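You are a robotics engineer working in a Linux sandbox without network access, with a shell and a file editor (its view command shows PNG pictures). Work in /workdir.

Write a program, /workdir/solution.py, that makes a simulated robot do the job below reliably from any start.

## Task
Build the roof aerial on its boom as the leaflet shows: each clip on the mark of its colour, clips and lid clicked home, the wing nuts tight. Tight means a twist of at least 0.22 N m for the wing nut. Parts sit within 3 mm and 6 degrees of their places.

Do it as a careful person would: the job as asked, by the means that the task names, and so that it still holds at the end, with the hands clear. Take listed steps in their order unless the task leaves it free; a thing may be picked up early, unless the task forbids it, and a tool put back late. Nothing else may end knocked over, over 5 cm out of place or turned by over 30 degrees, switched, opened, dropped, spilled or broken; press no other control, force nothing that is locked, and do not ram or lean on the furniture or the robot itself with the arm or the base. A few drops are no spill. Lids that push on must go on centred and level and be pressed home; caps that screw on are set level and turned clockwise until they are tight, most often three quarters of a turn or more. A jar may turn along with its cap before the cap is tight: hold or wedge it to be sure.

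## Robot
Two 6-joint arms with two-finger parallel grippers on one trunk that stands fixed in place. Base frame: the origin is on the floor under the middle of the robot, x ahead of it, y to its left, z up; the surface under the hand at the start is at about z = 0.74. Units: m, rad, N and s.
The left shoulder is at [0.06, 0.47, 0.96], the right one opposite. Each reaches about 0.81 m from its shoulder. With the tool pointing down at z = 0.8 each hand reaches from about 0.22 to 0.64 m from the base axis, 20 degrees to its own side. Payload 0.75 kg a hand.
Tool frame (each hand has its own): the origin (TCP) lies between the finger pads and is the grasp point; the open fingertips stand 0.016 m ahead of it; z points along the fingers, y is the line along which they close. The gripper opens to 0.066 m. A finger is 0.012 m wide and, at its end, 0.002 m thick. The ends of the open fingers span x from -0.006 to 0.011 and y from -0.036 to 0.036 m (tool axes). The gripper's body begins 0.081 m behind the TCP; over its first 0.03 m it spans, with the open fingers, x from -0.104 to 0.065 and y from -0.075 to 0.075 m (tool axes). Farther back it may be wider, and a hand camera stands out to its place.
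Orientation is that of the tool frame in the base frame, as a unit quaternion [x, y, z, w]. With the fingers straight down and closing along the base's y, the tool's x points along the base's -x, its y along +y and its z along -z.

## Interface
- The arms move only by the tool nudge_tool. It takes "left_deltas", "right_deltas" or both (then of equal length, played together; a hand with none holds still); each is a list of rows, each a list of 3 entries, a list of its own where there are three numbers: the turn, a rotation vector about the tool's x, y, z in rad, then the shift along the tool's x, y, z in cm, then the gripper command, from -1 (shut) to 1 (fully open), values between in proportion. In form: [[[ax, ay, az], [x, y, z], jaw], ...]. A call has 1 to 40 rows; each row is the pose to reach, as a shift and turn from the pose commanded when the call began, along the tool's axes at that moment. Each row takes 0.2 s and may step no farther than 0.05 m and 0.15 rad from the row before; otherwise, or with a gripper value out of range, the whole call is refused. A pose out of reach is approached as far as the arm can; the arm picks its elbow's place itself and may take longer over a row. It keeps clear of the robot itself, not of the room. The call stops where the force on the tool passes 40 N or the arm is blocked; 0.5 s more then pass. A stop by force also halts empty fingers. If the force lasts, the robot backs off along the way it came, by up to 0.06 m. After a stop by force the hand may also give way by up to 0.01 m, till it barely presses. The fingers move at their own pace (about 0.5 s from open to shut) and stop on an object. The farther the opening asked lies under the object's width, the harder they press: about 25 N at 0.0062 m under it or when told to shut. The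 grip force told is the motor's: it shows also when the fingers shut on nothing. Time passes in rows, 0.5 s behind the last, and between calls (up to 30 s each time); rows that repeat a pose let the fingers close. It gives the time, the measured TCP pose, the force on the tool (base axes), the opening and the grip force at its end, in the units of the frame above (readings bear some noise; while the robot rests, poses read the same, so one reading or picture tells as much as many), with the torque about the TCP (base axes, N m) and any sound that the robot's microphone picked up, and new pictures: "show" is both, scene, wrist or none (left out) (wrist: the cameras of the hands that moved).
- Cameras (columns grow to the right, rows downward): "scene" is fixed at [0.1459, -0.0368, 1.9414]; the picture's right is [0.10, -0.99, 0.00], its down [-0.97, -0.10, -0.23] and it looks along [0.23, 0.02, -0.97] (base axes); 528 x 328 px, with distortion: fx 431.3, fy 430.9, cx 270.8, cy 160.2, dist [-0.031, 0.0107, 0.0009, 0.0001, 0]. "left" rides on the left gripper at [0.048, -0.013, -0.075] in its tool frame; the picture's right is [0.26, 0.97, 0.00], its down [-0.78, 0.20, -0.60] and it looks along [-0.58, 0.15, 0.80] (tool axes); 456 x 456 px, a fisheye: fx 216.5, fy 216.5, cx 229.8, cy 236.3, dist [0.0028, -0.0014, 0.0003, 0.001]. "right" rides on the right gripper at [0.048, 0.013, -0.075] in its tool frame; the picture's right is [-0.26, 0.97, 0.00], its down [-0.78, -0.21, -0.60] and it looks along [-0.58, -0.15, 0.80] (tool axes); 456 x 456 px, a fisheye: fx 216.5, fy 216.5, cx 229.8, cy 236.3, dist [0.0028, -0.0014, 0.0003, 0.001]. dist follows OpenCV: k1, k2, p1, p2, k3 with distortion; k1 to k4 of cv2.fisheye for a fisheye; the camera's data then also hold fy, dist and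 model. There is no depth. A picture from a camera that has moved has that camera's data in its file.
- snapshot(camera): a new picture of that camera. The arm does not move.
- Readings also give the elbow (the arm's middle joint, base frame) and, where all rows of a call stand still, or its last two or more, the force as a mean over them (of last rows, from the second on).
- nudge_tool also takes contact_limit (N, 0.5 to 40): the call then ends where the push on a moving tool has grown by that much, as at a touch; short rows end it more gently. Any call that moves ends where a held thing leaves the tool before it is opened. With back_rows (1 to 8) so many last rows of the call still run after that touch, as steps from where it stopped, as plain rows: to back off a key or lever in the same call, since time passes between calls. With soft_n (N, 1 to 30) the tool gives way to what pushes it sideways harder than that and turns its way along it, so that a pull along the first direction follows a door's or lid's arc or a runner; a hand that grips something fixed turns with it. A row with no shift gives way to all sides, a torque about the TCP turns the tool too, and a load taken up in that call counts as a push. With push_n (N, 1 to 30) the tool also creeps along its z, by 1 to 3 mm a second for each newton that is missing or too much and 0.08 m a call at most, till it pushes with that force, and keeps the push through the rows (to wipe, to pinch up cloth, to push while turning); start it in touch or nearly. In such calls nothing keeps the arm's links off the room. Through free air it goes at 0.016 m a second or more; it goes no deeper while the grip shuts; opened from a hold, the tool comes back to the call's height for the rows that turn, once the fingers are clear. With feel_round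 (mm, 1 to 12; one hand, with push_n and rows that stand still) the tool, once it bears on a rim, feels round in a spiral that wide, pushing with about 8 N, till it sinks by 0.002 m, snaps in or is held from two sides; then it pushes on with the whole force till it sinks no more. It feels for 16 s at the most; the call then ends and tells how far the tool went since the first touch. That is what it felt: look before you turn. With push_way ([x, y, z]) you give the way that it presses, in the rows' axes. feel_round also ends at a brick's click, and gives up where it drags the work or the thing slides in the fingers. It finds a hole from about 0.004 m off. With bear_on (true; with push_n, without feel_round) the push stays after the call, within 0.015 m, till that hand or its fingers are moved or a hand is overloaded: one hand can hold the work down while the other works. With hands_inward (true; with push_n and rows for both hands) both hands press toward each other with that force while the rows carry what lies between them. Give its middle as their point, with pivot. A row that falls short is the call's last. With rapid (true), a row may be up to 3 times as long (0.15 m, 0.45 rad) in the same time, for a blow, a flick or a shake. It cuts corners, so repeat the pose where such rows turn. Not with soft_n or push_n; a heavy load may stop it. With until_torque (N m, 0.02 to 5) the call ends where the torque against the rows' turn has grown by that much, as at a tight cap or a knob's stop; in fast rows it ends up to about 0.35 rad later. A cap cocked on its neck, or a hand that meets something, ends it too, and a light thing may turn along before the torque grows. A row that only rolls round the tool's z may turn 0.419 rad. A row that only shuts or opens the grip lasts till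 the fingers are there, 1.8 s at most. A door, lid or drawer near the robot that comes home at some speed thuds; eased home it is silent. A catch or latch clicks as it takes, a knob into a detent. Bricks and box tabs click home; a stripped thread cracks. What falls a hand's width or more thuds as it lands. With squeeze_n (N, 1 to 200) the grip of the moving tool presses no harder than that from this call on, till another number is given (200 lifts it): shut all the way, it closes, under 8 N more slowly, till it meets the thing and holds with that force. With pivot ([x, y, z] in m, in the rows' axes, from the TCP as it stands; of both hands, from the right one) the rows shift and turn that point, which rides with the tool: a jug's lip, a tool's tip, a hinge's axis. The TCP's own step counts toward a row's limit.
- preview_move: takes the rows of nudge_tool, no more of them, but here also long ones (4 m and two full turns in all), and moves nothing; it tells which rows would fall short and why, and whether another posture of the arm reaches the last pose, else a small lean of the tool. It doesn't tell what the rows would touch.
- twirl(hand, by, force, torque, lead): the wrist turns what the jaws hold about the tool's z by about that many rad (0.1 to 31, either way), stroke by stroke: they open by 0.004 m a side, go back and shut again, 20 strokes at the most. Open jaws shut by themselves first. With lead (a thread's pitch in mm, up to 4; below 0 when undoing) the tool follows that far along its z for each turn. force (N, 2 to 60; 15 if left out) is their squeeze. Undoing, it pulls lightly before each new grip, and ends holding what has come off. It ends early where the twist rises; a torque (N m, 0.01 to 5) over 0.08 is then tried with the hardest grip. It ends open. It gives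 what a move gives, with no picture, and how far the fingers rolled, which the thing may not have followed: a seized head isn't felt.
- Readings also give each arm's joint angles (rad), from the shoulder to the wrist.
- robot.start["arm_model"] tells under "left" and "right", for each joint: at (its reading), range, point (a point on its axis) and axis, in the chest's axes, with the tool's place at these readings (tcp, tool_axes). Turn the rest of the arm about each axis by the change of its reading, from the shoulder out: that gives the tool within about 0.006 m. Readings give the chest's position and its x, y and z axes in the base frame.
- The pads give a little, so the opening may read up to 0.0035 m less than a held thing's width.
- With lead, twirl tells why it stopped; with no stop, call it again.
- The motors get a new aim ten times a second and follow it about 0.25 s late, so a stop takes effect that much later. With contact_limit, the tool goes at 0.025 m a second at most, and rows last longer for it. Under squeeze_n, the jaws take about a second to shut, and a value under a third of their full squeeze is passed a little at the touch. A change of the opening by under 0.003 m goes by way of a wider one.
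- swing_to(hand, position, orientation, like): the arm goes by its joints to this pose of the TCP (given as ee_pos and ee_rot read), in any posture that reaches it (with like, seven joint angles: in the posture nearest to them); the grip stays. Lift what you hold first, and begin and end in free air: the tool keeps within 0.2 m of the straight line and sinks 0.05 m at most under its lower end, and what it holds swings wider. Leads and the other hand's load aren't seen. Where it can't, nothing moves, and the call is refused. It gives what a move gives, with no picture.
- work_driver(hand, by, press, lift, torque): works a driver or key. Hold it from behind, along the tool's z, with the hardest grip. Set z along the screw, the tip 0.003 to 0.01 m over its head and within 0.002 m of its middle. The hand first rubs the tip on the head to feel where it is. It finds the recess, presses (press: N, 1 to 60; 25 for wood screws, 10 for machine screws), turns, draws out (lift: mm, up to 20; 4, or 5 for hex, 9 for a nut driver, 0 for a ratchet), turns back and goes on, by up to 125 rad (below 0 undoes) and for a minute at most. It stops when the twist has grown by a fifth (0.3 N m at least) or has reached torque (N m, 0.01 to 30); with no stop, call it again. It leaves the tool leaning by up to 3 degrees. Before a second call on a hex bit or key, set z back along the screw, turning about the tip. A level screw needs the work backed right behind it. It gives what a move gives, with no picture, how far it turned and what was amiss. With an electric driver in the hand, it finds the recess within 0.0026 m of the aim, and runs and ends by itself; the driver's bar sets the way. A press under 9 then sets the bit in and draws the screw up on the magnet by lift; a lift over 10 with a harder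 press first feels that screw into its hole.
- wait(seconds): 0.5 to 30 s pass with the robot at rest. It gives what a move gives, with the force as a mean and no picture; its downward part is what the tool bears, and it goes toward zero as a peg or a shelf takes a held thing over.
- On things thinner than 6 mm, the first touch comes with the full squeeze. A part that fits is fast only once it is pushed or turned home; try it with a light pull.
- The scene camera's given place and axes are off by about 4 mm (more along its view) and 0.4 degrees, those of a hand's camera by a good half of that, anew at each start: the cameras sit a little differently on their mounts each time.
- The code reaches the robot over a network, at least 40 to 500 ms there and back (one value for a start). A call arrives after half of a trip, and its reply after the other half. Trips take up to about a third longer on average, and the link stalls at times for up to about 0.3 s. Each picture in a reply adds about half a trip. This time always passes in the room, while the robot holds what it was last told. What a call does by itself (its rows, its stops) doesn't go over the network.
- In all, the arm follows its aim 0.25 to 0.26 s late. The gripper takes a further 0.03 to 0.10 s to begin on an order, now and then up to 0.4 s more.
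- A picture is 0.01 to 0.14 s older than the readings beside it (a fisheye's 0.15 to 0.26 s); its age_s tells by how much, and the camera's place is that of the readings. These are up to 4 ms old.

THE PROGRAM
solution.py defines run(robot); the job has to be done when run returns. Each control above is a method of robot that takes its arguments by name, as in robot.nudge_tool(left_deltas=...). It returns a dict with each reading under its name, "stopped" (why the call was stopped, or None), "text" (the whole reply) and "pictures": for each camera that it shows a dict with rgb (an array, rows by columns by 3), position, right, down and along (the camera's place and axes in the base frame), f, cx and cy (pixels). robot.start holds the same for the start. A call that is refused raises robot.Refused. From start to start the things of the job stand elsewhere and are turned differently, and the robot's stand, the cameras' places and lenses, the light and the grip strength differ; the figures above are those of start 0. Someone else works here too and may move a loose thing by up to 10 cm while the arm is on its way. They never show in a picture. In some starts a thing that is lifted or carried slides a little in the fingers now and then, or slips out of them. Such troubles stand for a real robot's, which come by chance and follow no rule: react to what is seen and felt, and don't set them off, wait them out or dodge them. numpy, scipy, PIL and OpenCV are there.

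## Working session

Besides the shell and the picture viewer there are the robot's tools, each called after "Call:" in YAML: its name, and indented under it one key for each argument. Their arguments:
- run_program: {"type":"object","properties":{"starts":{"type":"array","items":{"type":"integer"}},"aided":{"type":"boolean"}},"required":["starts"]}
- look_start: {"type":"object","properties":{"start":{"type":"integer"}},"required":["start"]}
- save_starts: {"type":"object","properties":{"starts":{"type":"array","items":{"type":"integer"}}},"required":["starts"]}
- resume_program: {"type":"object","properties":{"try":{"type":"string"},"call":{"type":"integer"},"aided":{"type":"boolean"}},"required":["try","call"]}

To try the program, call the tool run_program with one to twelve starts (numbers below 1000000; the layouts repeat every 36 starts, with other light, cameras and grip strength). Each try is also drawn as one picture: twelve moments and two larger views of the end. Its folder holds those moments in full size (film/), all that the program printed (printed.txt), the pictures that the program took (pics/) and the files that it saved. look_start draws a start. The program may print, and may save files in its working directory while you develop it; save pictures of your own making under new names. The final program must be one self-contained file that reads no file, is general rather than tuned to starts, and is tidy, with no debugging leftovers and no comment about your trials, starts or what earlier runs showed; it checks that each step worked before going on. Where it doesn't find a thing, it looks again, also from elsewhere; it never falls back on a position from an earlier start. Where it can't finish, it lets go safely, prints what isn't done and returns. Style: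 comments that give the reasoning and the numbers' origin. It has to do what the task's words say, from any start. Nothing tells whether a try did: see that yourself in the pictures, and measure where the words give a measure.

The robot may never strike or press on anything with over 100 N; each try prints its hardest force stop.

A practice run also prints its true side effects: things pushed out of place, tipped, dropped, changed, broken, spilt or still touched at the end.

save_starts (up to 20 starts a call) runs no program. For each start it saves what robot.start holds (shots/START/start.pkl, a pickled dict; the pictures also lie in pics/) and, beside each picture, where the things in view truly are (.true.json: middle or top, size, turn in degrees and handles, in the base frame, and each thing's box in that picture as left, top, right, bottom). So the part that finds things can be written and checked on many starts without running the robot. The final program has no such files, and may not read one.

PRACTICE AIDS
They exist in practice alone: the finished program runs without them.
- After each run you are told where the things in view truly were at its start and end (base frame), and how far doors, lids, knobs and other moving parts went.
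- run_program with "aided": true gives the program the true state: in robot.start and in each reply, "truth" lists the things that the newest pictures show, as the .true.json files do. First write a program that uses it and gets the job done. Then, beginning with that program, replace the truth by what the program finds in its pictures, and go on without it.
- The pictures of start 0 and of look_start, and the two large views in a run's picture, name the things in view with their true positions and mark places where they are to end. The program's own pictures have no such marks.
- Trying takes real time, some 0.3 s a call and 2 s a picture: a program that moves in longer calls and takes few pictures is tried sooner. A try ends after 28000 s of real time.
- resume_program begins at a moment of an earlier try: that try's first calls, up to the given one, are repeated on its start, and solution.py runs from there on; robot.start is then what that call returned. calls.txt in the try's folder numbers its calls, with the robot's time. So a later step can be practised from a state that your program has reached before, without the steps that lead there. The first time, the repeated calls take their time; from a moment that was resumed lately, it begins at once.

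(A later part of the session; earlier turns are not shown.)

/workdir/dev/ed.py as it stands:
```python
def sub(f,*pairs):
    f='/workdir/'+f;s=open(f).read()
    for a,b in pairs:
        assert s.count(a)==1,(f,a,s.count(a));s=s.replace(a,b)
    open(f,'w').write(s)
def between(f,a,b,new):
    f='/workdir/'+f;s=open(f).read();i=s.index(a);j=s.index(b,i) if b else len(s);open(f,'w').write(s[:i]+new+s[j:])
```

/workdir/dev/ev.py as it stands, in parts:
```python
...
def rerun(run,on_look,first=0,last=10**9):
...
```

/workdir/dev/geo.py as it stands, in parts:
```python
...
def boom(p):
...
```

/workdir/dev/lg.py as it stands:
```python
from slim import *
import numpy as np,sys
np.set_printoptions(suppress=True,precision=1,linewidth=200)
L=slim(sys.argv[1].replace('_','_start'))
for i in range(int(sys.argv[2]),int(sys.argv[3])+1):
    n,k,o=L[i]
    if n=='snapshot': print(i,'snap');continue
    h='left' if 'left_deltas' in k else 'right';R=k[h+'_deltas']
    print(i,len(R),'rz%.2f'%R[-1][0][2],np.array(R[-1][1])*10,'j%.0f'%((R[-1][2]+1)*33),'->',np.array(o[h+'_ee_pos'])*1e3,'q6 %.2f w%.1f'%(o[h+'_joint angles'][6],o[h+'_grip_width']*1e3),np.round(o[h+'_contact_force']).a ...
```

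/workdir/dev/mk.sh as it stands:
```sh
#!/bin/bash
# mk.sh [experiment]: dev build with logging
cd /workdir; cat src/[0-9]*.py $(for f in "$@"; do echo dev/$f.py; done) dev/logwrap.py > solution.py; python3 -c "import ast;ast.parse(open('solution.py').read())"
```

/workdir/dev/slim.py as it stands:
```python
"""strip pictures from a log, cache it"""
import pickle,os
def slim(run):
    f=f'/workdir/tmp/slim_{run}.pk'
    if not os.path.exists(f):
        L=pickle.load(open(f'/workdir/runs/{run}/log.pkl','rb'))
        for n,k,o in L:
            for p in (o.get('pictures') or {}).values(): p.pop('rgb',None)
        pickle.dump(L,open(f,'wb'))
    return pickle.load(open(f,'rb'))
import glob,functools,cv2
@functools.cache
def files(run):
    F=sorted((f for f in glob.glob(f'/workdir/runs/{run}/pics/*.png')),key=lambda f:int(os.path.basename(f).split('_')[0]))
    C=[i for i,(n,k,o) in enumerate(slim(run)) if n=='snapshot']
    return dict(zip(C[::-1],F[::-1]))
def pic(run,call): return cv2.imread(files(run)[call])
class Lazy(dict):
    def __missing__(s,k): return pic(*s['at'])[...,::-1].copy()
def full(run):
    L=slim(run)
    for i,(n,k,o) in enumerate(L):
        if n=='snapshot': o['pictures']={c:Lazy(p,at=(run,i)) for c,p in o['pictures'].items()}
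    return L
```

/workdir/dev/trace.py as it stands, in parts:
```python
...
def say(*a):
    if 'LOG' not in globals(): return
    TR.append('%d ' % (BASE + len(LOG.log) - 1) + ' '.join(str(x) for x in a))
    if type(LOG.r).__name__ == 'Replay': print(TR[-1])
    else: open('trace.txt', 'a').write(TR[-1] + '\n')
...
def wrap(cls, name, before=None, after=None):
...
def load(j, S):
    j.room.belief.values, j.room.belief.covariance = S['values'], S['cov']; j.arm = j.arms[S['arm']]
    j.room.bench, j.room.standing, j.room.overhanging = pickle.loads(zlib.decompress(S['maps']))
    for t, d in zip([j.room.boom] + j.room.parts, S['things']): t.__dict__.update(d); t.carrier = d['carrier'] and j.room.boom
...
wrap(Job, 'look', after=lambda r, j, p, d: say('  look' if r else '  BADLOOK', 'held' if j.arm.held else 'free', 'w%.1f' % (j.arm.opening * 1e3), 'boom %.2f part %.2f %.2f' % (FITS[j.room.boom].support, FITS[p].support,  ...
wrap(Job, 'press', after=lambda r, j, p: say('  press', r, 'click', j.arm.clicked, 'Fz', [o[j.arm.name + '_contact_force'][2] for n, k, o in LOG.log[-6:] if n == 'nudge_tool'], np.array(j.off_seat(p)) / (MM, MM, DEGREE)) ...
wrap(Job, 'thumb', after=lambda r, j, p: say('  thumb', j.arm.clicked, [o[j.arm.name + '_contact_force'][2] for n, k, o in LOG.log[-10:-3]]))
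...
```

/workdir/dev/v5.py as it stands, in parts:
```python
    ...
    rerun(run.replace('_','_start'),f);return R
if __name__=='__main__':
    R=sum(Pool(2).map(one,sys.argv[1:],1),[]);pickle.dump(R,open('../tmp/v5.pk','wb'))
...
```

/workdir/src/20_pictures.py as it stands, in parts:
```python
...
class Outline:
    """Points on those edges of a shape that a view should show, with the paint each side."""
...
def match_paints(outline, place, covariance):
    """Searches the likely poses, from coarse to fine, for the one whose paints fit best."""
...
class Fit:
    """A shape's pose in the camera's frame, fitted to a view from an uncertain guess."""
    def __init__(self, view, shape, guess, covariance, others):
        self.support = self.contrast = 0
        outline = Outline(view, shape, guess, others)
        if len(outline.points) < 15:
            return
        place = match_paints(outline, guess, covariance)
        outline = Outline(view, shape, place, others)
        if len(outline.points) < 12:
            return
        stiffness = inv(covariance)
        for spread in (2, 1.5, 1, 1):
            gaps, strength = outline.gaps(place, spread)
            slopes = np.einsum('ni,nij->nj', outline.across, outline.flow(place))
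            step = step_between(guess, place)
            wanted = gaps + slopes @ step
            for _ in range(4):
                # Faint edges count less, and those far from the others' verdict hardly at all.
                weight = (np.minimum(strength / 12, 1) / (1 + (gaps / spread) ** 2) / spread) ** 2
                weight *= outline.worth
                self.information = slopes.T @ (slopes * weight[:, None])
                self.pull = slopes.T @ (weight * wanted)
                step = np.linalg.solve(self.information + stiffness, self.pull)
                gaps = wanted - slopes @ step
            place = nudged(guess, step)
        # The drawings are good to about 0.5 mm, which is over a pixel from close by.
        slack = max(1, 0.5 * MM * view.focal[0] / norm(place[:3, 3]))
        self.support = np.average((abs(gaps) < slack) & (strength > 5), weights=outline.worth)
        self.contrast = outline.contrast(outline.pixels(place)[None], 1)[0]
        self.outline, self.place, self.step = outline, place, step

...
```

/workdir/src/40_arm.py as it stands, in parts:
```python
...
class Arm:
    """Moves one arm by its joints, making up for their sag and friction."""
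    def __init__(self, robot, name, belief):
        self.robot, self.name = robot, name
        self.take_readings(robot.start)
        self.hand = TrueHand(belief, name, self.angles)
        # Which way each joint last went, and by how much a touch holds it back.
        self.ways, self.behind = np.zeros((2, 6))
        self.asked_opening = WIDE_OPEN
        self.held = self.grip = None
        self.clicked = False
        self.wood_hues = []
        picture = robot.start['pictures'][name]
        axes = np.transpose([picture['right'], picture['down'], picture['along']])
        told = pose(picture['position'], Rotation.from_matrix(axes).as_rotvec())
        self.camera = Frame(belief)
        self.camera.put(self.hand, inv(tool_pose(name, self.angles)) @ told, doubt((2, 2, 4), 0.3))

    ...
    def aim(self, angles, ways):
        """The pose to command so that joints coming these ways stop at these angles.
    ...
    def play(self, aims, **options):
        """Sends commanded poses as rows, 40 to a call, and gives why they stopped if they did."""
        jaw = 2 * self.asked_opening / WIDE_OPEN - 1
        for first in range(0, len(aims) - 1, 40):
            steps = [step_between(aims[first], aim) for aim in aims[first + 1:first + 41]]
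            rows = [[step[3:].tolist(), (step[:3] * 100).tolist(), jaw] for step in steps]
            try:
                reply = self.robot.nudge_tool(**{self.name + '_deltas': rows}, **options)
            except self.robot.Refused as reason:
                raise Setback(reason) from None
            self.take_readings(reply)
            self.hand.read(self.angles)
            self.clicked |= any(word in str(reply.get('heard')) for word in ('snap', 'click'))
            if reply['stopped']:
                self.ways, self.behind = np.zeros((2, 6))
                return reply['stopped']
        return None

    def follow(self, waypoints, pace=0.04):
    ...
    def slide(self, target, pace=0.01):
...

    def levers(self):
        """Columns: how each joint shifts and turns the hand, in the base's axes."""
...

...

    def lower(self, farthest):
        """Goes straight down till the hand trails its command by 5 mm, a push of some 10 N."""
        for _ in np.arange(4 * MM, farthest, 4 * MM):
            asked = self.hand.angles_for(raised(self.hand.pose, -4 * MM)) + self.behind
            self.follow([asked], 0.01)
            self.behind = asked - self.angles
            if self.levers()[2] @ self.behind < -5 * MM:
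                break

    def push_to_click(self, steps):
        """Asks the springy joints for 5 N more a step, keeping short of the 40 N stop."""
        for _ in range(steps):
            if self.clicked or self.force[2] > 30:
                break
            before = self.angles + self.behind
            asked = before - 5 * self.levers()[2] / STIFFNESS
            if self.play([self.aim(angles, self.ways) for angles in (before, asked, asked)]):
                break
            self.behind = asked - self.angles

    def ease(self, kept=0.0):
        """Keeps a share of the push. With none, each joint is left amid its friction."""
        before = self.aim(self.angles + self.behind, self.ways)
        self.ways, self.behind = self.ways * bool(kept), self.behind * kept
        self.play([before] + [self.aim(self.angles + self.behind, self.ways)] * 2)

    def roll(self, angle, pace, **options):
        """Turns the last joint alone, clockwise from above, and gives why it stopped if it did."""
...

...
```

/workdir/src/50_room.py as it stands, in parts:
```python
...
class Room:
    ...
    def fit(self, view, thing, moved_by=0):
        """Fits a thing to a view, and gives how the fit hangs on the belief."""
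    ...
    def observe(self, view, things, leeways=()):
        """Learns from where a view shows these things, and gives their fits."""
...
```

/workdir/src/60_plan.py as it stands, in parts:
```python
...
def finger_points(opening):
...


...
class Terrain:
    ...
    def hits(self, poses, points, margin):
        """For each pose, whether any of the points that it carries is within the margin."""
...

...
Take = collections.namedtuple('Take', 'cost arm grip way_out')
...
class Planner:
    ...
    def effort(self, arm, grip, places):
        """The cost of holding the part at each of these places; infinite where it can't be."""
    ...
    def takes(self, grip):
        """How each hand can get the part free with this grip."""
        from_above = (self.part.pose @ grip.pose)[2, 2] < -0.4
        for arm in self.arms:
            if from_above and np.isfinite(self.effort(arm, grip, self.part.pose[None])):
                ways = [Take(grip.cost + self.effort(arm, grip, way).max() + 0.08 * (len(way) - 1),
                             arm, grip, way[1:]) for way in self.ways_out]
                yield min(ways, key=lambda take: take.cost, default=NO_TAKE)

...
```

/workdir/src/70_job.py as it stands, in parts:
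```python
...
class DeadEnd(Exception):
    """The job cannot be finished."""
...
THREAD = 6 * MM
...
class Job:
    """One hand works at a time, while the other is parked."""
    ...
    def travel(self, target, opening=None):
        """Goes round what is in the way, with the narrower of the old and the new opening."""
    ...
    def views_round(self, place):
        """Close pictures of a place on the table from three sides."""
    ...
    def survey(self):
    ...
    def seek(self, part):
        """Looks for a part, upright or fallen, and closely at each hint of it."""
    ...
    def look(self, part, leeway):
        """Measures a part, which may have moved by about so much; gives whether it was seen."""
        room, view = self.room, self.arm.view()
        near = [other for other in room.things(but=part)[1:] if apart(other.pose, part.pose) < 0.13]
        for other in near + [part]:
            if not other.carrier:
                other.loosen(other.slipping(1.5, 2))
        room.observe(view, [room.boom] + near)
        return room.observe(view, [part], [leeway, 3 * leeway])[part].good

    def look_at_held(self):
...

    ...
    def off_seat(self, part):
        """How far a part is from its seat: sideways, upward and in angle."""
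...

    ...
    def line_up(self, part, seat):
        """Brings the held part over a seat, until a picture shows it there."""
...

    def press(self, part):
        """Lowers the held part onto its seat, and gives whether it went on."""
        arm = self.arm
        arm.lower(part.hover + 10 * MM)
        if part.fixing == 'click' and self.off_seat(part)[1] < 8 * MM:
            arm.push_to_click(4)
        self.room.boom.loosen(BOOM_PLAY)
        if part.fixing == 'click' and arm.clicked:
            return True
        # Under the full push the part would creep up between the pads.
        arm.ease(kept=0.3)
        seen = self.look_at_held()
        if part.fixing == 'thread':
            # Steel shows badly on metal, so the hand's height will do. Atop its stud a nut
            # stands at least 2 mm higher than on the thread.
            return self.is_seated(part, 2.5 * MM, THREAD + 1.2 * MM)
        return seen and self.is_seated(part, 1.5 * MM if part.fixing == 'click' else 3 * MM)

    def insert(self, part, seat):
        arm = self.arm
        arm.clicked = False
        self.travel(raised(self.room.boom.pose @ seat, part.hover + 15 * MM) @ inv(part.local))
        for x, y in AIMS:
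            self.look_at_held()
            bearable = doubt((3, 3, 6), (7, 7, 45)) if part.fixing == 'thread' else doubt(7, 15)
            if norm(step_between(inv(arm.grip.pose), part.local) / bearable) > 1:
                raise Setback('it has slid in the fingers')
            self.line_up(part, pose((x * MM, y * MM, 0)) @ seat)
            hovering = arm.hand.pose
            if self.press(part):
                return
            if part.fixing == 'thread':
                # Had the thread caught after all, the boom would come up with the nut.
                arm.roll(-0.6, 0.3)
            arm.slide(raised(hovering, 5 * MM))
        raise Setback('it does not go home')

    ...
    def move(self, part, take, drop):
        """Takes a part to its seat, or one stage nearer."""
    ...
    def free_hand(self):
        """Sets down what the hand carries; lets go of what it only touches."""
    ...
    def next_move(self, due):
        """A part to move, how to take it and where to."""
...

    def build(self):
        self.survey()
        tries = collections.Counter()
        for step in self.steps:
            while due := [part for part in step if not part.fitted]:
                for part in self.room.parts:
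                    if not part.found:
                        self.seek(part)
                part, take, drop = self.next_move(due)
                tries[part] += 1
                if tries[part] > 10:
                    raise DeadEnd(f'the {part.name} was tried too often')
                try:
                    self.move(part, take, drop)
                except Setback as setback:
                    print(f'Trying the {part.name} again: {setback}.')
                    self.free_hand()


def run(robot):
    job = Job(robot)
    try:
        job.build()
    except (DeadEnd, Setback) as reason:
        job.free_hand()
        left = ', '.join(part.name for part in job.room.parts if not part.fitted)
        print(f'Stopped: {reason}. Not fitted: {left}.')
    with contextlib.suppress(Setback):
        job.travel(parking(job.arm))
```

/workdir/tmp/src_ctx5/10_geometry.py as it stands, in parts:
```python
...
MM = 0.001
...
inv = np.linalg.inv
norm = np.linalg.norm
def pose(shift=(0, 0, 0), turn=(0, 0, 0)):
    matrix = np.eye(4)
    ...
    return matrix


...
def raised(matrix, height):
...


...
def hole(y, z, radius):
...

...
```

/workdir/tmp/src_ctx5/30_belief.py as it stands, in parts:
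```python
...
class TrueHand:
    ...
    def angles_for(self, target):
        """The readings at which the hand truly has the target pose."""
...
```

```bash
cd /workdir/dev; cp -r ../src ../tmp/src_run027; python3 - <<'EOF'
from ed import *
sub('src/20_pictures.py',('''        self.support = self.contrast = 0
        outline = Outline(view, shape, guess, others)
        if len(outline.points) < 15:
            return
        place = match_paints(outline, guess, covariance)
        outline = Outline(view, shape, place, others)
        if len(outline.points) < 12:
            return
''','''        self.support = self.contrast = 0
        # The few edges left of a shape that is mostly hidden would fit almost anywhere.
        span = view.focal[0] * norm(shape.high - shape.low) / norm(guess[:3, 3])
        enough = np.clip(0.6 * span, 15, 55)
        outline = Outline(view, shape, guess, others)
        self.hidden = len(outline.points) < enough
        if self.hidden:
            return
        place = match_paints(outline, guess, covariance)
        outline = Outline(view, shape, place, others)
        if len(outline.points) < 0.8 * enough:
            return
'''))
between('src/40_arm.py','    def lower(self','    def push_to_click','''    def lower(self, farthest):
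        """Goes straight down till the hand trails its command by 5 mm, a push of some 10 N."""
        for _ in np.arange(4 * MM, farthest, 4 * MM):
            if self.levers()[2] @ self.behind < -5 * MM:
                break
            asked = self.hand.angles_for(raised(self.hand.pose, -4 * MM)) + self.behind
            self.follow([asked], 0.01)
            self.behind = asked - self.angles

    def rub(self, shift):
        """Keeps the push and spirals in on a point so far aside, for a peg to find its hole.

        The wrist alone does this, as it has the least friction.
        """
        asked, wrist = self.angles + self.behind, self.levers()[[0, 1, 5], 3:]
        circles = [shift + radius * np.array([np.cos(i * np.pi / 4), np.sin(i * np.pi / 4)])
                   for i, radius in enumerate(np.linspace(3 * MM, 0, 33))]
        course = [asked] + [asked + np.r_[0, 0, 0, np.linalg.solve(wrist, (x, y, 0))]
                            for x, y in circles]
        first = self.aim(asked, self.ways)
        self.ways = self.ways * (1, 1, 1, 0, 0, 0)
        if not self.play([first] + [self.aim(angles, self.ways) for angles in course]):
            self.behind = course[-1] - self.angles

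''')
sub('src/40_arm.py',('''        self.clicked = False
''','''        self.clicked = self.popped = False
'''),('''            if reply['stopped']:
''','''            self.popped |= 'pop' in str(reply.get('heard'))
            if reply['stopped']:
'''))
sub('src/70_job.py',('''        """Measures a part, which may have moved by about so much; gives whether it was seen."""
''','''        """Measures a part, which may have moved by about so much; False if it is missing."""
'''),("< 0.13]","< 0.18]"),('''        return room.observe(view, [part], [leeway, 3 * leeway])[part].good
''','''        fit = room.observe(view, [part], [leeway, 3 * leeway])[part]
        return fit.good or fit.hidden
'''),
('''    def press(self, part):
        """Lowers the held part onto its seat, and gives whether it went on."""
        arm = self.arm
        arm.lower(part.hover + 10 * MM)
''','''    def press(self, part, seat):
        """Lowers the held part onto a seat, and gives whether it went on."""
        arm, resting = self.arm, THREAD if part.fixing == 'thread' else 0
        arm.lower(part.hover + 10 * MM)
        if not arm.clicked and self.off_seat(part)[1] > resting + 1.2 * MM:
            arm.rub((self.room.boom.pose @ seat - part.pose)[:2, 3])
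            arm.lower(part.hover + 10 * MM)
'''),("2.5 * MM, THREAD + 1.2 * MM","2.5 * MM, resting + 1.2 * MM"),
('''            self.line_up(part, pose((x * MM, y * MM, 0)) @ seat)
''','''            aim = pose((x * MM, y * MM, 0)) @ seat
            self.line_up(part, aim)
'''),("self.press(part):","self.press(part, aim):"))
between('src/70_job.py','    def build(self):','def run(robot)','''    def take_stock(self):
        """Finds what has gone missing, and gives the parts that the leaflet asks for next."""
        room = self.room
        if any(arm.popped for arm in self.arms):
            # That is the sound of a clip coming off.
            for part in [part for part in room.parts if part.fitted and part.fixing == 'click']:
                part.fitted = part.found = any(room.observe(view, [part])[part].good
                                               for view in self.views_round(part.pose))
            for arm in self.arms:
                arm.popped = False
        for part in room.parts:
            if not part.found:
                self.seek(part)
        undone = ([part for part in step if not part.fitted] for step in self.steps)
        return next(filter(None, undone), [])

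    def build(self):
        self.survey()
        tries = collections.Counter()
        while due := self.take_stock():
            part, take, drop = self.next_move(due)
            tries[part] += 1
            if tries[part] > 10:
                raise DeadEnd(f'the {part.name} was tried too often')
            try:
                self.move(part, take, drop)
            except Setback as setback:
                print(f'Trying the {part.name} again: {setback}.')
                self.free_hand()


''')
sub('src/60_plan.py',('''        from_above = (self.part.pose @ grip.pose)[2, 2] < -0.4
        for arm in self.arms:
            if from_above and np.isfinite(self.effort(arm, grip, self.part.pose[None])):
                ways = [Take(grip.cost + self.effort(arm, grip, way).max() + 0.08 * (len(way) - 1),
''','''        hand = self.part.pose @ grip.pose
        for arm in self.arms:
            if hand[2, 2] < -0.4 and np.isfinite(self.effort(arm, grip, self.part.pose[None])):
                # Shutting fingers would catch the end of a rod that lies between them.
                cost = grip.cost + 4 * any(self.terrain.hits(hand[None], finger_points(gap), 2 * MM)
                                           for gap in np.arange(0, grip.width, 12 * MM))
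                ways = [Take(cost + self.effort(arm, grip, way).max() + 0.08 * (len(way) - 1),
'''))
sub('dev/trace.py',("wrap(Job, 'press', after=lambda r, j, p:","wrap(Arm, 'rub', before=lambda a, s: say('  rub', s * 1e3, 'z %.1f' % (a.hand.pose[2, 3] * 1e3), a.force), after=lambda r, a, s: say('  rubbed z %.1f' % (a.hand.pose[2, 3] * 1e3), a.force))\nwrap(Job, 'press', after=lambda r, j, p, s:"))
EOF
./mk.sh trace; cat > v6.py <<'EOF'
"""errors in the first stretch of a part's seating"""
from ev import *
from multiprocessing import Pool
def one(run):
    exec(os.environ.get('X',''),solution.__dict__)
    run=run.replace('_','_start');R=[]
    a=next(int(l.split()[0]) for l in open(f'../runs/{run}/trace.txt') if ' == ' in l and sys.argv[1] in l and l.endswith('seat\n'))
    def f(i,job,p,e,t,B):
        if job.arm.held and sys.argv[1] in p.name and job.off_seat(p)[0]<.01 and job.off_seat(p)[1]>.01:R.append(e[:2])
    rerun(run,f,a,a+45);return run,*R[:5]
if __name__=='__main__':
    for r in Pool(2).map(one,sys.argv[2:],1):print(*r)
EOF
time python3 v6.py saddle 027_{49,56,58,60,64,66,69} 025_{38,40,47,48,53,54}; cat xa.py | head -30
```

```text
027_start49 [1.  0.4] [0.8 0.2]
027_start56 [0.6 0.1] [ 0.6 -0.1] [-0.3 -0.1] [0.3 0.1] [ 0.2 -0.1]
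027_start58 [1.  0.8] [0.5 0.3] [0.8 0.4] [0.8 0.9] [0.  0.6]
027_start60 [-0.5  1.1] [-0.4  0.7] [-0.1  1. ]
027_start64 [1.  0.2] [0.8 0.3]
027_start66 [-0.   0.8] [-0.9  0.3]
027_start69 [ 0.1 -0.3] [0.  0.2]
025_start38 [ 0.1 -0.3] [0.5 0.4]
025_start40 [0.2 0.2] [-0.2  0.2]
025_start47 [0.6 0.1] [-0.3 -0.2]
025_start48 [-0.1 -0.2] [-0.1 -0.4] [-0.2 -0. ] [-0.3  0.1] [-0.3 -0.2]
025_start53 [0.2 0.5] [-0.2  0.2] [-0.2  0.1] [0.4 0.7] [0.1 0.3]
025_start54 [ 1.2 -0.4] [ 1.4 -0.2]
def setup(robot):
    global belief, arms, room, P
    belief = Belief(); arms = {h: Arm(robot, h, belief) for h in HANDS}
    P = {c: Thing(belief, c + ' director', director_solids(c)) for c in COLOURS}
    P.update({n: Thing(belief, n.rstrip('123'), globals()[n.rstrip('123') + '_solids']()) for n in ('reflector', 'dipole', 'saddle', 'strap', 'lid', 'nut1', 'nut2', 'nut3')})
    room = Room(belief, list(P.values())); V = []
    for a in arms.values(): a.set_opening(1); a.slide(raised(a.hand.pose, max(0, .9 - a.hand.pose[2, 3]))); park(a)
    robot.snapshot(camera='scene')
    T = list(robot.truth)
    for th in [room.boom] + room.parts:
        t = next((t for t in T if t['name'].endswith(th.name)), None)
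        if t: T.remove(t); th.put(None, true_pose(t), doubt((.5, .5, .3), (.05, .05, .4))); th.found = True
    for a in arms.values():
        if a.name not in USE: continue
        for x, y, yaw in ((.4, .3, .5), (.47, .14, -.5)):
            a.follow([joint_angles(a.name, pose((x, -y * HANDS[a.name], .95), (0, 0, yaw)) @ FINGERS_DOWN)]); v = a.view(); room.observe_fingers(v); room.observe(v, room.things())
        park(a)
def park(a): a.follow([joint_angles(a.name, pose((0.3, -0.47 * HANDS[a.name], 1.0)) @ FINGERS_DOWN)])
def tr(th):
    t = min((t for t in LOG.truth if t['name'].endswith(th.name)), key=lambda t: norm(t['centre'] - th.pose[:3, 3]))
    c = apply(th.pose, (th.shape.low + th.shape.high) / 2)
    return 'true', np.array(t['centre']) * 1e3, t['yaw'], t['tilt'], 'est', c * 1e3, '%.1f %.1f' % (np.arctan2(th.pose[1, 0], th.pose[0, 0]) / DEGREE - 90, np.arccos(th.pose[2, 2]) / DEGREE)
def look(a, th, tag):
    f = room.observe(a.view(), room.things())
    print(len(LOG.log) - 1, tag, 'boom %.2f part %.2f %.2f' % (f[room.boom].support, f[th].support, f[th].contrast), *tr(th))
def fine(q): return (q > [-2, -1, .65, -1.5, .25, -2.9]).all() and (q < [2, 1.17, 2.6, 1.5, 2.1, 2.9]).all()
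def pick(a, th, seat, yaw, floor, width, pitches=(0, 10, -10, 20, -20, 30, -30, 40, -40)):
    C = []
    for pitch in pitches:
        for fl in (0, np.pi):
real	1m4.812s
user	1m45.610s
sys	0m5.905s
```

```bash
cd /workdir/dev; cat > res.py <<'EOF'


def resume(run, call, moves):
    global BASE
    BASE = call
    def survey(j):
        load(j, pickle.load(open(f'/workdir/runs/{run}/state{call}.pk', 'rb')))
    Job.survey = survey
    ts = Job.take_stock; n = itertools.count()
    Job.take_stock = lambda j: ts(j) if next(n) < moves else []
EOF
cat > xb.py <<'EOF'

resume('027_start58', 485, 5)
_insert = Job.insert
def insert(j, part, seat):
    arm = j.arm; arm.clicked = False
    j.travel(raised(j.room.boom.pose @ seat, part.hover + 15 * MM) @ inv(part.local))
    for x, y in ((2.2, 0), (0, 2.2), (-2.2, 0), (0, -2.2)):
        j.look_at_held()
        j.line_up(part, pose((x * MM, y * MM, 0)) @ seat); h = arm.hand.pose
        j.press(part, pose((x * MM / 3, y * MM / 3, 0)) @ seat)
        if part.fixing == 'thread': arm.roll(-.6, .3)
        arm.slide(raised(h, 5 * MM))
    _insert(j, part, seat)
Job.insert = insert
Job.screw = lambda j, n: 0
WALL=1500
EOF
./mk.sh trace res xb
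```

```text
(no output)
```

Call:
resume_program:
  try: "027_start58"
  call: 485
  aided: true

```text
start 58: the program ran to its end; ended at 1016 s after 0 calls; force stops 0; side effects: none; picture: runs/028_start58/film.png
truly, at the start (base frame, m): flat reflector middle [0.395, 0.14, 0.75], turned 180.0 degrees; mast saddle middle [0.346, 0.268, 0.748], turned -93.0 degrees; mast strap middle [0.554, 0.235, 0.747], turned -74.0 degrees; red director middle [0.47, -0.228, 0.753], turned -4.0 degrees; orange director middle [0.281, -0.411, 0.753], turned 18.0 degrees; yellow director middle [0.373, -0.221, 0.753], turned -23.0 degrees; green director middle [0.378, -0.411, 0.753], turned 6.0 degrees; blue director middle [0.582, -0.444, 0.753], turned 20.0 degrees; purple director middle [0.569, -0.211, 0.753], turned -2.0 degrees; white director middle [0.455, -0.442, 0.753], turned -172.0 degrees; folded dipole middle [0.427, 0.421, 0.758], turned -92.0 degrees; dipole lid middle [0.303, -0.074, 0.752], turned -158.0 degrees; wing nut middle [0.543, -0.068, 0.751], turned -153.0 degrees; wing nut middle [0.505, 0.099, 0.751], turned 141.0 degrees; wing nut middle [0.513, -0.02, 0.751], turned 135.0 degrees; aerial boom middle [0.435, 0.01, 0.792], turned -90.0 degrees
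truly, at the end (base frame, m): flat reflector middle [0.395, 0.14, 0.75], turned 180.0 degrees; mast saddle middle [0.346, 0.268, 0.748], turned -93.0 degrees; mast strap middle [0.554, 0.235, 0.747], turned -74.0 degrees; red director middle [0.435, 0.01, 0.79], turned 91.0 degrees; orange director middle [0.435, -0.034, 0.79], turned -90.0 degrees; yellow director middle [0.435, -0.078, 0.79], turned 90.0 degrees; green director middle [0.435, -0.122, 0.79], turned -89.0 degrees; blue director middle [0.435, -0.166, 0.79], turned 91.0 degrees; purple director middle [0.435, -0.21, 0.79], turned -90.0 degrees; white director middle [0.435, -0.254, 0.79], turned -90.0 degrees; folded dipole middle [0.435, 0.07, 0.794], turned -90.0 degrees; dipole lid middle [0.435, 0.07, 0.819], turned -90.0 degrees; wing nut middle [0.303, -0.014, 0.751], turned -15.0 degrees; wing nut middle [0.513, 0.221, 0.751], turned -164.0 degrees; wing nut middle [0.287, 0.033, 0.751], turned -166.0 degrees; aerial boom middle [0.435, 0.01, 0.792], turned -90.0 degrees
Traceback (most recent call last):
  File "solution.py", line 2078, in run
    try: _run(LOG)
         ~~~~^^^^^
  File "solution.py", line 1959, in run
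    job = Job(robot)
  File "solution.py", line 1558, in __init__
    self.arms = [Arm(robot, name, belief) for name in HANDS]
                 ~~~^^^^^^^^^^^^^^^^^^^^^
  File "solution.py", line 747, in __init__
    picture = robot.start['pictures'][name]
              ~~~~~~~~~~~~~~~~~~~~~~~^^^^^^
KeyError: 'right'

calls 1 pics 1 cpu 0 wall 0 MB 94
```

```bash
cd /workdir/dev; cat >> res.py <<'EOF'
    init = Job.__init__
    def patched(j, robot):
        L = pickle.load(open(f'/workdir/runs/{run}/log.pkl', 'rb'))
        robot.start = dict(next(o for n, k, o in L[call::-1] if n == 'nudge_tool'), pictures=L[0][2]['pictures']); robot.log[0][2].setdefault('clock', 0)
        robot.truth += [next(t for n, k, o in L for t in o.get('truth') or [] if 'boom' in t['name'])] if L[0][2].get('truth') else []
        init(j, robot)
    Job.__init__ = patched
EOF
./mk.sh trace res xb
```

```text
(no output)
```

Call:
resume_program:
  try: "027_start58"
  call: 485
  aided: true

```text
start 58: the program ran to its end; ended at 1799 s after 507 calls; force stops 0; side effects: none; picture: runs/029_start58/film.png
truly, at the start (base frame, m): flat reflector middle [0.395, 0.14, 0.75], turned 180.0 degrees; mast saddle middle [0.346, 0.268, 0.748], turned -93.0 degrees; mast strap middle [0.554, 0.235, 0.747], turned -74.0 degrees; red director middle [0.47, -0.228, 0.753], turned -4.0 degrees; orange director middle [0.281, -0.411, 0.753], turned 18.0 degrees; yellow director middle [0.373, -0.221, 0.753], turned -23.0 degrees; green director middle [0.378, -0.411, 0.753], turned 6.0 degrees; blue director middle [0.582, -0.444, 0.753], turned 20.0 degrees; purple director middle [0.569, -0.211, 0.753], turned -2.0 degrees; white director middle [0.455, -0.442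, 0.753], turned -172.0 degrees; folded dipole middle [0.427, 0.421, 0.758], turned -92.0 degrees; dipole lid middle [0.303, -0.074, 0.752], turned -158.0 degrees; wing nut middle [0.543, -0.068, 0.751], turned -153.0 degrees; wing nut middle [0.505, 0.099, 0.751], turned 141.0 degrees; wing nut middle [0.513, -0.02, 0.751], turned 135.0 degrees; aerial boom middle [0.435, 0.01, 0.792], turned -90.0 degrees
truly, at the end (base frame, m): flat reflector middle [0.434, 0.138, 0.794], turned -90.0 degrees; mast saddle middle [0.432, 0.238, 0.806], turned -90.0 degrees; mast strap middle [0.431, 0.238, 0.822], turned -90.0 degrees; red director middle [0.434, 0.016, 0.794], turned 91.0 degrees; orange director middle [0.434, -0.028, 0.793], turned -90.0 degrees; yellow director middle [0.434, -0.072, 0.792], turned 90.0 degrees; green director middle [0.434, -0.116, 0.791], turned -89.0 degrees; blue director middle [0.434, -0.16, 0.79], turned 91.0 degrees; purple director middle [0.434, -0.204, 0.789], turned -90.0 degrees; white director middle [0.434, -0.248, 0.788], turned -90.0 degrees; folded dipole middle [0.433, 0.076, 0.8], turned -90.0 degrees; dipole lid middle [0.432, 0.076, 0.825], turned -90.0 degrees; wing nut middle [0.303, -0.014, 0.751], turned -15.0 degrees; wing nut middle [0.432, 0.138, 0.822], turned 104.0 degrees; wing nut middle [0.287, 0.033, 0.751], turned -166.0 degrees; label feeder middle [0.436, 0.645, 0.777], turned -90.0 degrees
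calls 508 pics 86 cpu 122 wall 752 MB 458
```

```bash
cd /workdir/dev; grep -E -B1 "rub |press|==|!!!|\*" ../runs/029_start58/trace.txt | grep -v '^--' | sed -E 's/boom.*true/true/; s/look held w[0-9.]+//; s/off.*//; s/click False//; s/  +/ /g' | cut -c1-110
```

```text
485 == t1016 saddle left tilt 0 w32 firm 1 slide 0 cost 0.6 seat
509 true [ 1. 222. 86.] -90.0/1 err [ 0.9 0.5 -0.5] 0/1 
511 rub [-3.7 0.3] z 829.8 [-1.9 0.6 12.5]
521 true [ 0. 222. 56.] -90.0/1 err [ 0.1 0.2 -0.2] 0/1 
521 press True Fz [1.8, 1.4, 4.7, 10.0, 11.2] [ 0.2 -0.2 1.3]
527 true [ 0. 225. 89.] -90.0/0 err [ 0. -0.4 -0.6] -0/0 
529 rub [-1.9 0.1] z 832.1 [ 0.4 -0.1 0.1]
540 true [ 0. 222. 56.] -90.0/0 err [ 0.1 -0.2 -0. ] 0/0 
540 press True Fz [1.5, 1.5, 1.8, 16.7, 9.1] [ 0.2 -0.1 0.3]
551 true [ -3. 221. 86.] -91.0/0 err [0.3 0.3 0.3] 0/0 
554 rub [-1.8 3.2] z 829.6 [-1.2 1.4 11.9]
563 true [ 0. 221. 56.] -90.0/1 err [0.1 0.7 0.1] -0/1 
563 press True Fz [0.8, 1.8, 0.5, 4.2, 6.1] [0.3 0.1 0.6]
571 true [ 0. 219. 86.] -90.0/0 err [0.2 1.1 0.4] 0/0 
573 rub [-2.3 3.5] z 830.0 [ 1.5 -1. 1.2]
583 true [ -1. 221. 56.] -90.0/0 err [ 0.2 0.8 -0.1] 0/1 
583 press True Fz [0.5, 1.7, 1.3, 4.4, 4.8] [ 0.8 -0.1 0.8]
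603 true [ 1. 221. 56.] -90.0/0 err [-0.5 0.9 0.3] 0/0 
603 press True Fz [1.2, 2.6, 9.6, 21.9, 12.1] [0.6 0.3 0.2]
608 look free w40.1 true [ 1. 221. 56.] -90.0/0 err [-0.8 0.7 0. ] -0/0 
608 == t1205 reflector left tilt 16 w28 firm 0 slide 16 cost 4.9 table [326. 254.] lean 0
632 look free w35.5 true [-102. 242. 10.] -165.0/0 err [-1.2 0.7 1.2] 1/0 
632 == t1248 reflector left tilt 0 w26 firm 1 slide 0 cost 0.5 seat
652 true [ 3. 121. 70.] -90.0/1 err [-0.9 0.5 0.7] -0/0 
655 rub [-2.4 2. ] z 821.8 [-0.5 2.1 13.2]
658 true [ 3. 121. 63.] -90.0/2 err [-0.6 0.9 1.1] 0/0 
658 press False Fz [1.3, 7.8, 13.2, 11.6, 9.0] [ 2.3 17.6 0.3]
666 true [ 0. 123. 69.] -90.0/1 err [0. 1. 0.8] 0/0 
669 rub [-2.6 -0.1] z 821.5 [0.4 0.8 9.1]
676 true [ 0. 123. 47.] -90.0/2 err [-0.6 -0.1 0.9] -0/0 
676 press True Fz [1.1, 1.1, 0.7, 5.0, 4.3] [1.1 1.4 0.4]
682 true [ -2. 121. 67.] -90.0/1 err [-0.2 0.5 1.5] 0/0 
685 rub [0.2 1.7] z 821.4 [-2.7 2.3 11.9]
688 true [ 0. 119. 63.] -90.0/0 err [0.4 0.3 1.8] -0/1 
688 press False Fz [1.6, 8.2, 11.9, 11.4, 5.0] [ 2.8 18.3 1.1]
697 true [ 0. 119. 66.] -90.0/2 err [-0.1 0.3 1.8] 0/0 
699 rub [0.8 0.8] z 822.0 [-1.4 1.5 8. ]
707 true [ 1. 121. 47.] -90.0/2 err [-1.1 0.3 0.7] -0/0 
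707 press True Fz [1.1, 1.2, 6.5, 15.2, 12.3] [0.6 1.2 0.6]
722 true [ 0. 121. 67.] -90.0/1 err [0.2 0.5 1.4] -0/0 
725 rub [-1.3 0.7] z 820.7 [-1.9 3. 7.7]
732 true [ 0. 121. 47.] -90.0/1 err [-0.5 0.3 0.7] -0/0 
732 press True Fz [1.6, 1.2, 2.0, 12.1, 4.6] [0.8 1.2 0.4]
737 look free w33.7 true [ 0. 121. 46.] -90.0/0 err [-0.9 1.4 1.6] -0/1 
737 == t1418 strap left tilt 0 w26 firm 1 slide 0 cost 0.6 seat
758 true [ 2. 220. 85.] -90.0/0 err [0.2 1.7 0.8] 0/0 
760 rub [-1.8 1.2] z 835.1 [-0.3 1.1 9.4]
766 true [ 0. 221. 72.] -90.0/0 err [0.3 1.1 0.1] -0/0 
766 press True Fz [0.3, 0.9, 1.5, 11.4, 9.6] [0.3 0.6 0.6]
786 true [ 1. 222. 72.] -90.0/1 err [-0.1 1. -0.1] -0/0 
786 press True Fz [1.1, 0.9, 9.8, 20.7, 15.5] [1.3 0.4 0.3]
798 true [ -2. 221. 86.] -90.0/1 err [-0.6 1. 0.3] -0/0 
800 rub [-1.3 0.9] z 835.7 [-0.5 -1.7 4.2]
806 true [ 0. 222. 71.] -90.0/0 err [-0. 0.5 1. ] -0/0 
806 press True Fz [-0.3, 0.0, 1.4, 10.3, 6.9] [0.5 0.5 0.2]
818 true [ 0. 220. 86.] -90.0/1 err [0. 0.3 0.6] -0/1 
821 rub [-1.6 1.6] z 835.1 [-1.9 1.5 17.1]
824 true [ 0. 220. 82.] -90.0/1 err [-0.4 0.4 0.7] -0/1 
824 press False Fz [1.5, 4.9, 17.1, 14.7, 7.4] [ 1.5 11.2 0.9]
838 true [ 1. 222. 72.] -90.0/0 err [-0.1 0. -0.5] -0/1 
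838 press True Fz [1.1, 8.3, 16.5, 19.4, 13.4] [ 0.9 -0. 0.7]
843 look free w34.0 true [ 1. 221. 71.] -90.0/0 err [-0.7 0.9 0.5] -0/0 
843 == t1572 wing nut 1 left tilt 0 w14 firm 1 slide 0 cost 0.5 seat
864 true [ 3. 121. 79.] 149.0/2 err [-0.9 0.9 1. ] 1/0 
867 rub [-1.4 0.4] z 821.7 [-2.1 2.7 8.8]
870 true [ 3. 120. 76.] 149.0/2 err [-1.4 0.2 0.7] 1/1 
870 press False Fz [1.2, 4.0, 8.8, 10.0, 5.1] [2.5 8.8 0.6]
891 true [ 1. 123. 79.] 149.0/3 err [-1.3 1. 0.8] 1/1 
892 rub [-1.7 -0.3] z 825.3 [ 0. -0.1 1.3]
897 true [ 0. 122. 74.] 149.0/0 err [-0.6 0.7 1. ] 1/0 
897 press True Fz [1.3, 1.2, 5.8, 8.5, 8.8] [0.9 7.1 0.2]
930 BADLOOK held w12.9 true [ 1. 121. 87.] 105.0/2 err [-2.6 2.9 -5.9] 45/0 
932 rub [ 0.8 -1.4] z 825.5 [-2.1 25.7 4.3]
935 BADLOOK held w13.1 true [ 1. 121. 86.] 103.0/2 err [-2.7 1. -7.6] 47/1 
935 press False Fz [-0.8, 4.3, 8.2, 7.7] [ 1.6 10.5 0.6]
941 BADLOOK held w12.9 true [ 0. 121. 86.] 104.0/2 err [-0. -1.3 -6.1] 46/0 
943 rub [-2.9 4.5] z 825.0 [-4.3 18.8 8.5]
949 BADLOOK held w12.9 true [ -3. 122. 74.] 103.0/4 err [ 4.5 -4.1 -4.5] 46/0 
949 press False Fz [-1.9, -0.9, 1.7, 8.0, 5.6] [4.3 1.6 0.4]
986 BADLOOK held w12.9 true [ 0. 122. 81.] 105.0/1 err [ 0.7 0. -11.4] 46/1 
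986 press True Fz [1.5, 2.8, 9.0, 13.1, 7.7] [0.7 1.7 0.4]
```

```bash
cd /workdir/dev
python3 lg.py 029_58 405 422 | cut -c1-120; awk '$1>=891 && $1<=930' ../runs/029_start58/trace.txt | sed -E 's/boom.*true/true/; s/look held w[0-9.]+//; s/click False//; s/  +/ /g' | cut -c1-110
for f in ../runs/02[457]*/trace.txt; do awk '/==/{n=($0~/nut/)} n&&/press/{print p, $3} {p=$0}' $f | sed -E 's/ +(BAD)?(look|LOOK) held.*true//; s/\] [-0-9.]+\/[0-9]+ err.*off/]/; s/  +/ /g; s/\. / /g' | tr '\n' ';'; echo ${f:8:11}; done
```

```text
405 2 rz-0.00 [0. 0. 0.] j0 -> [435.1 130.7 825.1] q6 -0.14 w12.9 [ 2 -2 -3] [-0.06, -0.05, 0.01]  
406 snap
407 3 rz0.00 [ 5.7 -3.1 21.6] j0 -> [436.  129.3 825.7] q6 -0.14 w12.9 [0 0 1] [0.08, 0.02, -0.01]  
408 34 rz0.00 [ 1.2 -1.9 -0. ] j0 -> [433.1 130.2 822.4] q6 -0.13 w12.9 [-1  0  1] [0.06, 0.08, 0.01]  
409 3 rz0.00 [-0.4 -0.4  4. ] j0 -> [433.  130.  820.7] q6 -0.13 w12.9 [-3  4  6] [-0.05, 0.23, 0.0]  
410 2 rz0.00 [ 0.1 -0.4  4. ] j0 -> [433.4 129.9 820.5] q6 -0.14 w12.9 [-4  4  8] [0.04, 0.28, 0.02]  
411 2 rz-0.01 [-0.9  0.9 -5.3] j0 -> [434.  129.7 820.5] q6 -0.14 w12.9 [-1  0  9] [0.07, 0.25, -0.04]  
412 snap
413 3 rz-0.60 [0. 0. 0.] j0 -> [432.1 129.7 819.8] q6 0.43 w13.4 [-2  1 10] [-0.07, 0.06, -0.12]  
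414 7 rz0.58 [-10.8   1.  -33.2] j0 -> [432.2 130.6 823. ] q6 -0.10 w13.4 [-2 -1 -7] [-0.24, 0.17, 0.05]  
415 snap
416 3 rz0.03 [ 0.8  0.1 -2.6] j0 -> [432.5 130.5 824.5] q6 -0.14 w13.4 [ 3 -4 -7] [0.08, 0.22, 0.05]  
417 3 rz-0.01 [-1.2 -0.3 -4. ] j0 -> [432.4 130.4 825.5] q6 -0.14 w13.4 [ 1 -2 -8] [0.05, 0.16, -0.03]  
418 2 rz-0.00 [-0.8  0.4 -3. ] j0 -> [432.3 130.  830.8] q6 -0.14 w13.3 [ 2 -4 -8] [0.14, 0.28, -0.02]  
419 3 rz0.01 [-1.   0.1 -0. ] j0 -> [432.4 130.  831.2] q6 -0.14 w13.3 [-1  0 -8] [-0.01, 0.26, 0.05]  
420 3 rz0.00 [ 4.9 -2.5 21.1] j0 -> [432.7 130.  830.3] q6 -0.15 w13.3 [-8  6 -2] [-0.08, 0.27, 0.01]  
421 3 rz-0.01 [-0.  0.  0.] j0 -> [432.8 130.  830.3] q6 -0.15 w13.3 [-8  6 -3] [-0.03, 0.3, 0.02]  
422 2 rz-0.00 [0. 0. 0.] j0 -> [432.6 129.9 830.3] q6 -0.15 w13.3 [-8  7 -3] [-0.1, 0.28, 0.0]  
891 true [ 1. 123. 79.] 149.0/3 err [-1.3 1. 0.8] 1/1 off [ 2. 11.9 0.6]
892 rub [-1.7 -0.3] z 825.3 [ 0. -0.1 1.3]
893 rubbed z 822.4 [-0.6 -0.3 1.2]
897 true [ 0. 122. 74.] 149.0/0 err [-0.6 0.7 1. ] 1/0 off [0.9 7.1 0.2]
897 press True Fz [1.3, 1.2, 5.8, 8.5, 8.8] [0.9 7.1 0.2]
900 BADLOOK held w13.4 true [ 0. 121. 77.] 118.0/1 err [-2.5 2.9 -1.3] 34/1 off [3.3 7.8 1. ]
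910 BADLOOK held w13.3 true [ 0. 122. 84.] 115.0/2 err [-2.7 2.6 -2.8] 35/0 off [ 3.8 13.3 0.3]
920 BADLOOK held w13.1 true [ 1. 121. 85.] 106.0/2 err [-3. 2.2 -5.7] 44/0 off [ 2.4 11.4 0.3]
930 BADLOOK held w12.9 true [ 1. 121. 87.] 105.0/2 err [-2.6 2.9 -5.9] 45/0 off [ 2.5 13.2 0.2]
504 [ 0 122 74.] [0.9 6.1 1.7] True;623 [ 2 180 84.] [0.6 6.2 0.5] True;764 [ 2 264 84.] [1.5 4.7 1.1] True;024_start37
696 [ 1 121 74.] [0.3 5 1.2] True;805 [ 0 180 84.] [2 4.1 1 ] False;818 [ 0 180 83.] [1.7 2.6 1.4] False;837 [ 1 180 83.] [1.9 1.6 1.7] False;852 [ 1 180 84.] [2.1 1.3 1.5] False;866 [ 1 180 84.] [ 2.4 -1.4 1.9] False;884 [ 3 178 86.] [5 1.2 2.3] False;893 [ 1 175 86.] [3.3 1.3 0.5] False;913 [ 0 175 86.] [4.3 1.2 3 ] False;939 [ 2 177 86.] [3 9.7 0.8] False;969 [ 1 178 86.] [1.5 9.5 0.1] False;979 [ 1 181 84.] [1 5.2 1.1] True;1134 [ 0 264 84.] [1.9 4.6 0.8] True;024_start41
465 [ 0 122 74.] [0.4 4.5 0.9] True;581 [ 1 180 84.] [1 5.9 0.9] True;685 [ 1 264 84.] [0.1 4.3 1.2] True;024_start44
529 [ 1 122 74.] [1.2 0.1 0.7] False;540 [ 1 122 74.] [ 1.5 -2.6 0.5] False;554 [ 5 119 79.] [4.2 3.5 1.1] False;566 [ 1 122 74.] [ 0.8 -2.6 0.3] False;585 [ 1 122 86.] [3.5 7.9 0.5] False;621 [ 2 121 86.] [0.5 7.9 1 ] False;647 [ 3 121 86.] [3.9 9.1 0.9] False;662 [ 2 121 86.] [2.9 4 0.9] False;686 [-3 97 79.] [0.9 9.8 4.3] False;693 [-2 97 79.] [ 1.2 10 0.4] False;711 [-4 97 73.] [1.1 2.6 0.2] False;725 [-10 94 68.] [ 3.3 -1.2 0.3] False;740 [-11 96 66.] [ 2.9 -4 0.9] False;754 [-15 96 64.] [ 4.6 -6.1 0.9] False;767 [-21 93 59.] [ 2.8 -10.9 1.4] False;777 [-20 96 76.] [2.1 5.4 0.9] False;813 [-31 88 61.] [ 1.2 -7.9 1.1] True;024_start46
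580 [ 0 122 74.] [0.5 5 1 ] True;720 [ 0 180 83.] [0.5 5.1 1.3] True;024_start51
518 [ 1 122 74.] [1 6 1.4] True;653 [ 1 180 84.] [1.2 6.1 1.3] True;777 [ 1 264 84.] [2.6 5.8 1 ] True;024_start52
024_start54
024_start57
693 [ 0 122 74.] [0.7 5 0.3] True;025_start38
737 [ 0 122 74.] [0.3 4.7 0.5] True;025_start40
546 [ 0 122 74.] [0.5 5.8 0.7] True;025_start47
688 [ 0 122 74.] [0.6 5.6 1 ] True;878 [ 0 180 84.] [0.3 5.5 0.2] True;1060 [ 1 264 84.] [0.8 4.7 0.3] True;025_start48
631 [ 1 122 74.] [0.8 4.7 0.2] True;806 [ -1 121 81.] [ 1.2 11.3 1.2] False;025_start53
705 [ 1 122 74.] [0.8 4.5 0.2] True;025_start54
025_start59
578 [ 0 122 74.] [0.5 6.4 0.2] True;757 [ 0 180 84.] [0.9 5.1 0.4] True;922 [ 3 263 86.] [ 2.4 10 0.4] False;936 [ 3 261 86.] [3 8.3 4.6] False;972 [ 1 264 84.] [0.3 6.9 0.1] True;027_start49
745 [ 0 122 74.] [0.6 5.1 0.4] True;902 [ 0 180 84.] [0.3 6 0.6] True;1061 [ 1 264 84.] [0.6 5.5 2 ] True;027_start56
1094 [ 1 120 76.] [1 9.2 0.5] False;1107 [ 0 121 74.] [0.7 6.4 0.4] True;1266 [ 1 180 84.] [0.8 5.3 0.4] True;1422 [ 0 264 84.] [1.3 4.7 0.3] True;027_start58
643 [ 0 121 74.] [0.7 6.1 0.3] True;809 [ 1 180 84.] [1.2 5.2 2.6] True;983 [ 3 263 86.] [2.4 8.6 0.5] False;995 [ 1 264 84.] [0.8 6.1 0.3] True;027_start60
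574 [ 1 119 76.] [1.9 7.7 1 ] False;596 [ 0 122 74.] [0.8 5.8 0.3] True;725 [ 0 180 84.] [0.5 5.8 0.5] True;890 [ 0 264 84.] [0.8 5.1 0.4] True;027_start64
975 [ 4 119 76.] [4.1 8.9 1.3] False;993 [ 0 122 74.] [0.9 6.9 1 ] True;1128 [ 0 180 84.] [0.5 6.8 0.5] True;027_start66
600 [ 0 122 74.] [0.4 5.6 0.4] True;777 [ 0 180 84.] [0.3 5.9 0.4] True;958 [ 0 264 84.] [0.7 5.5 0.1] True;027_start69
```

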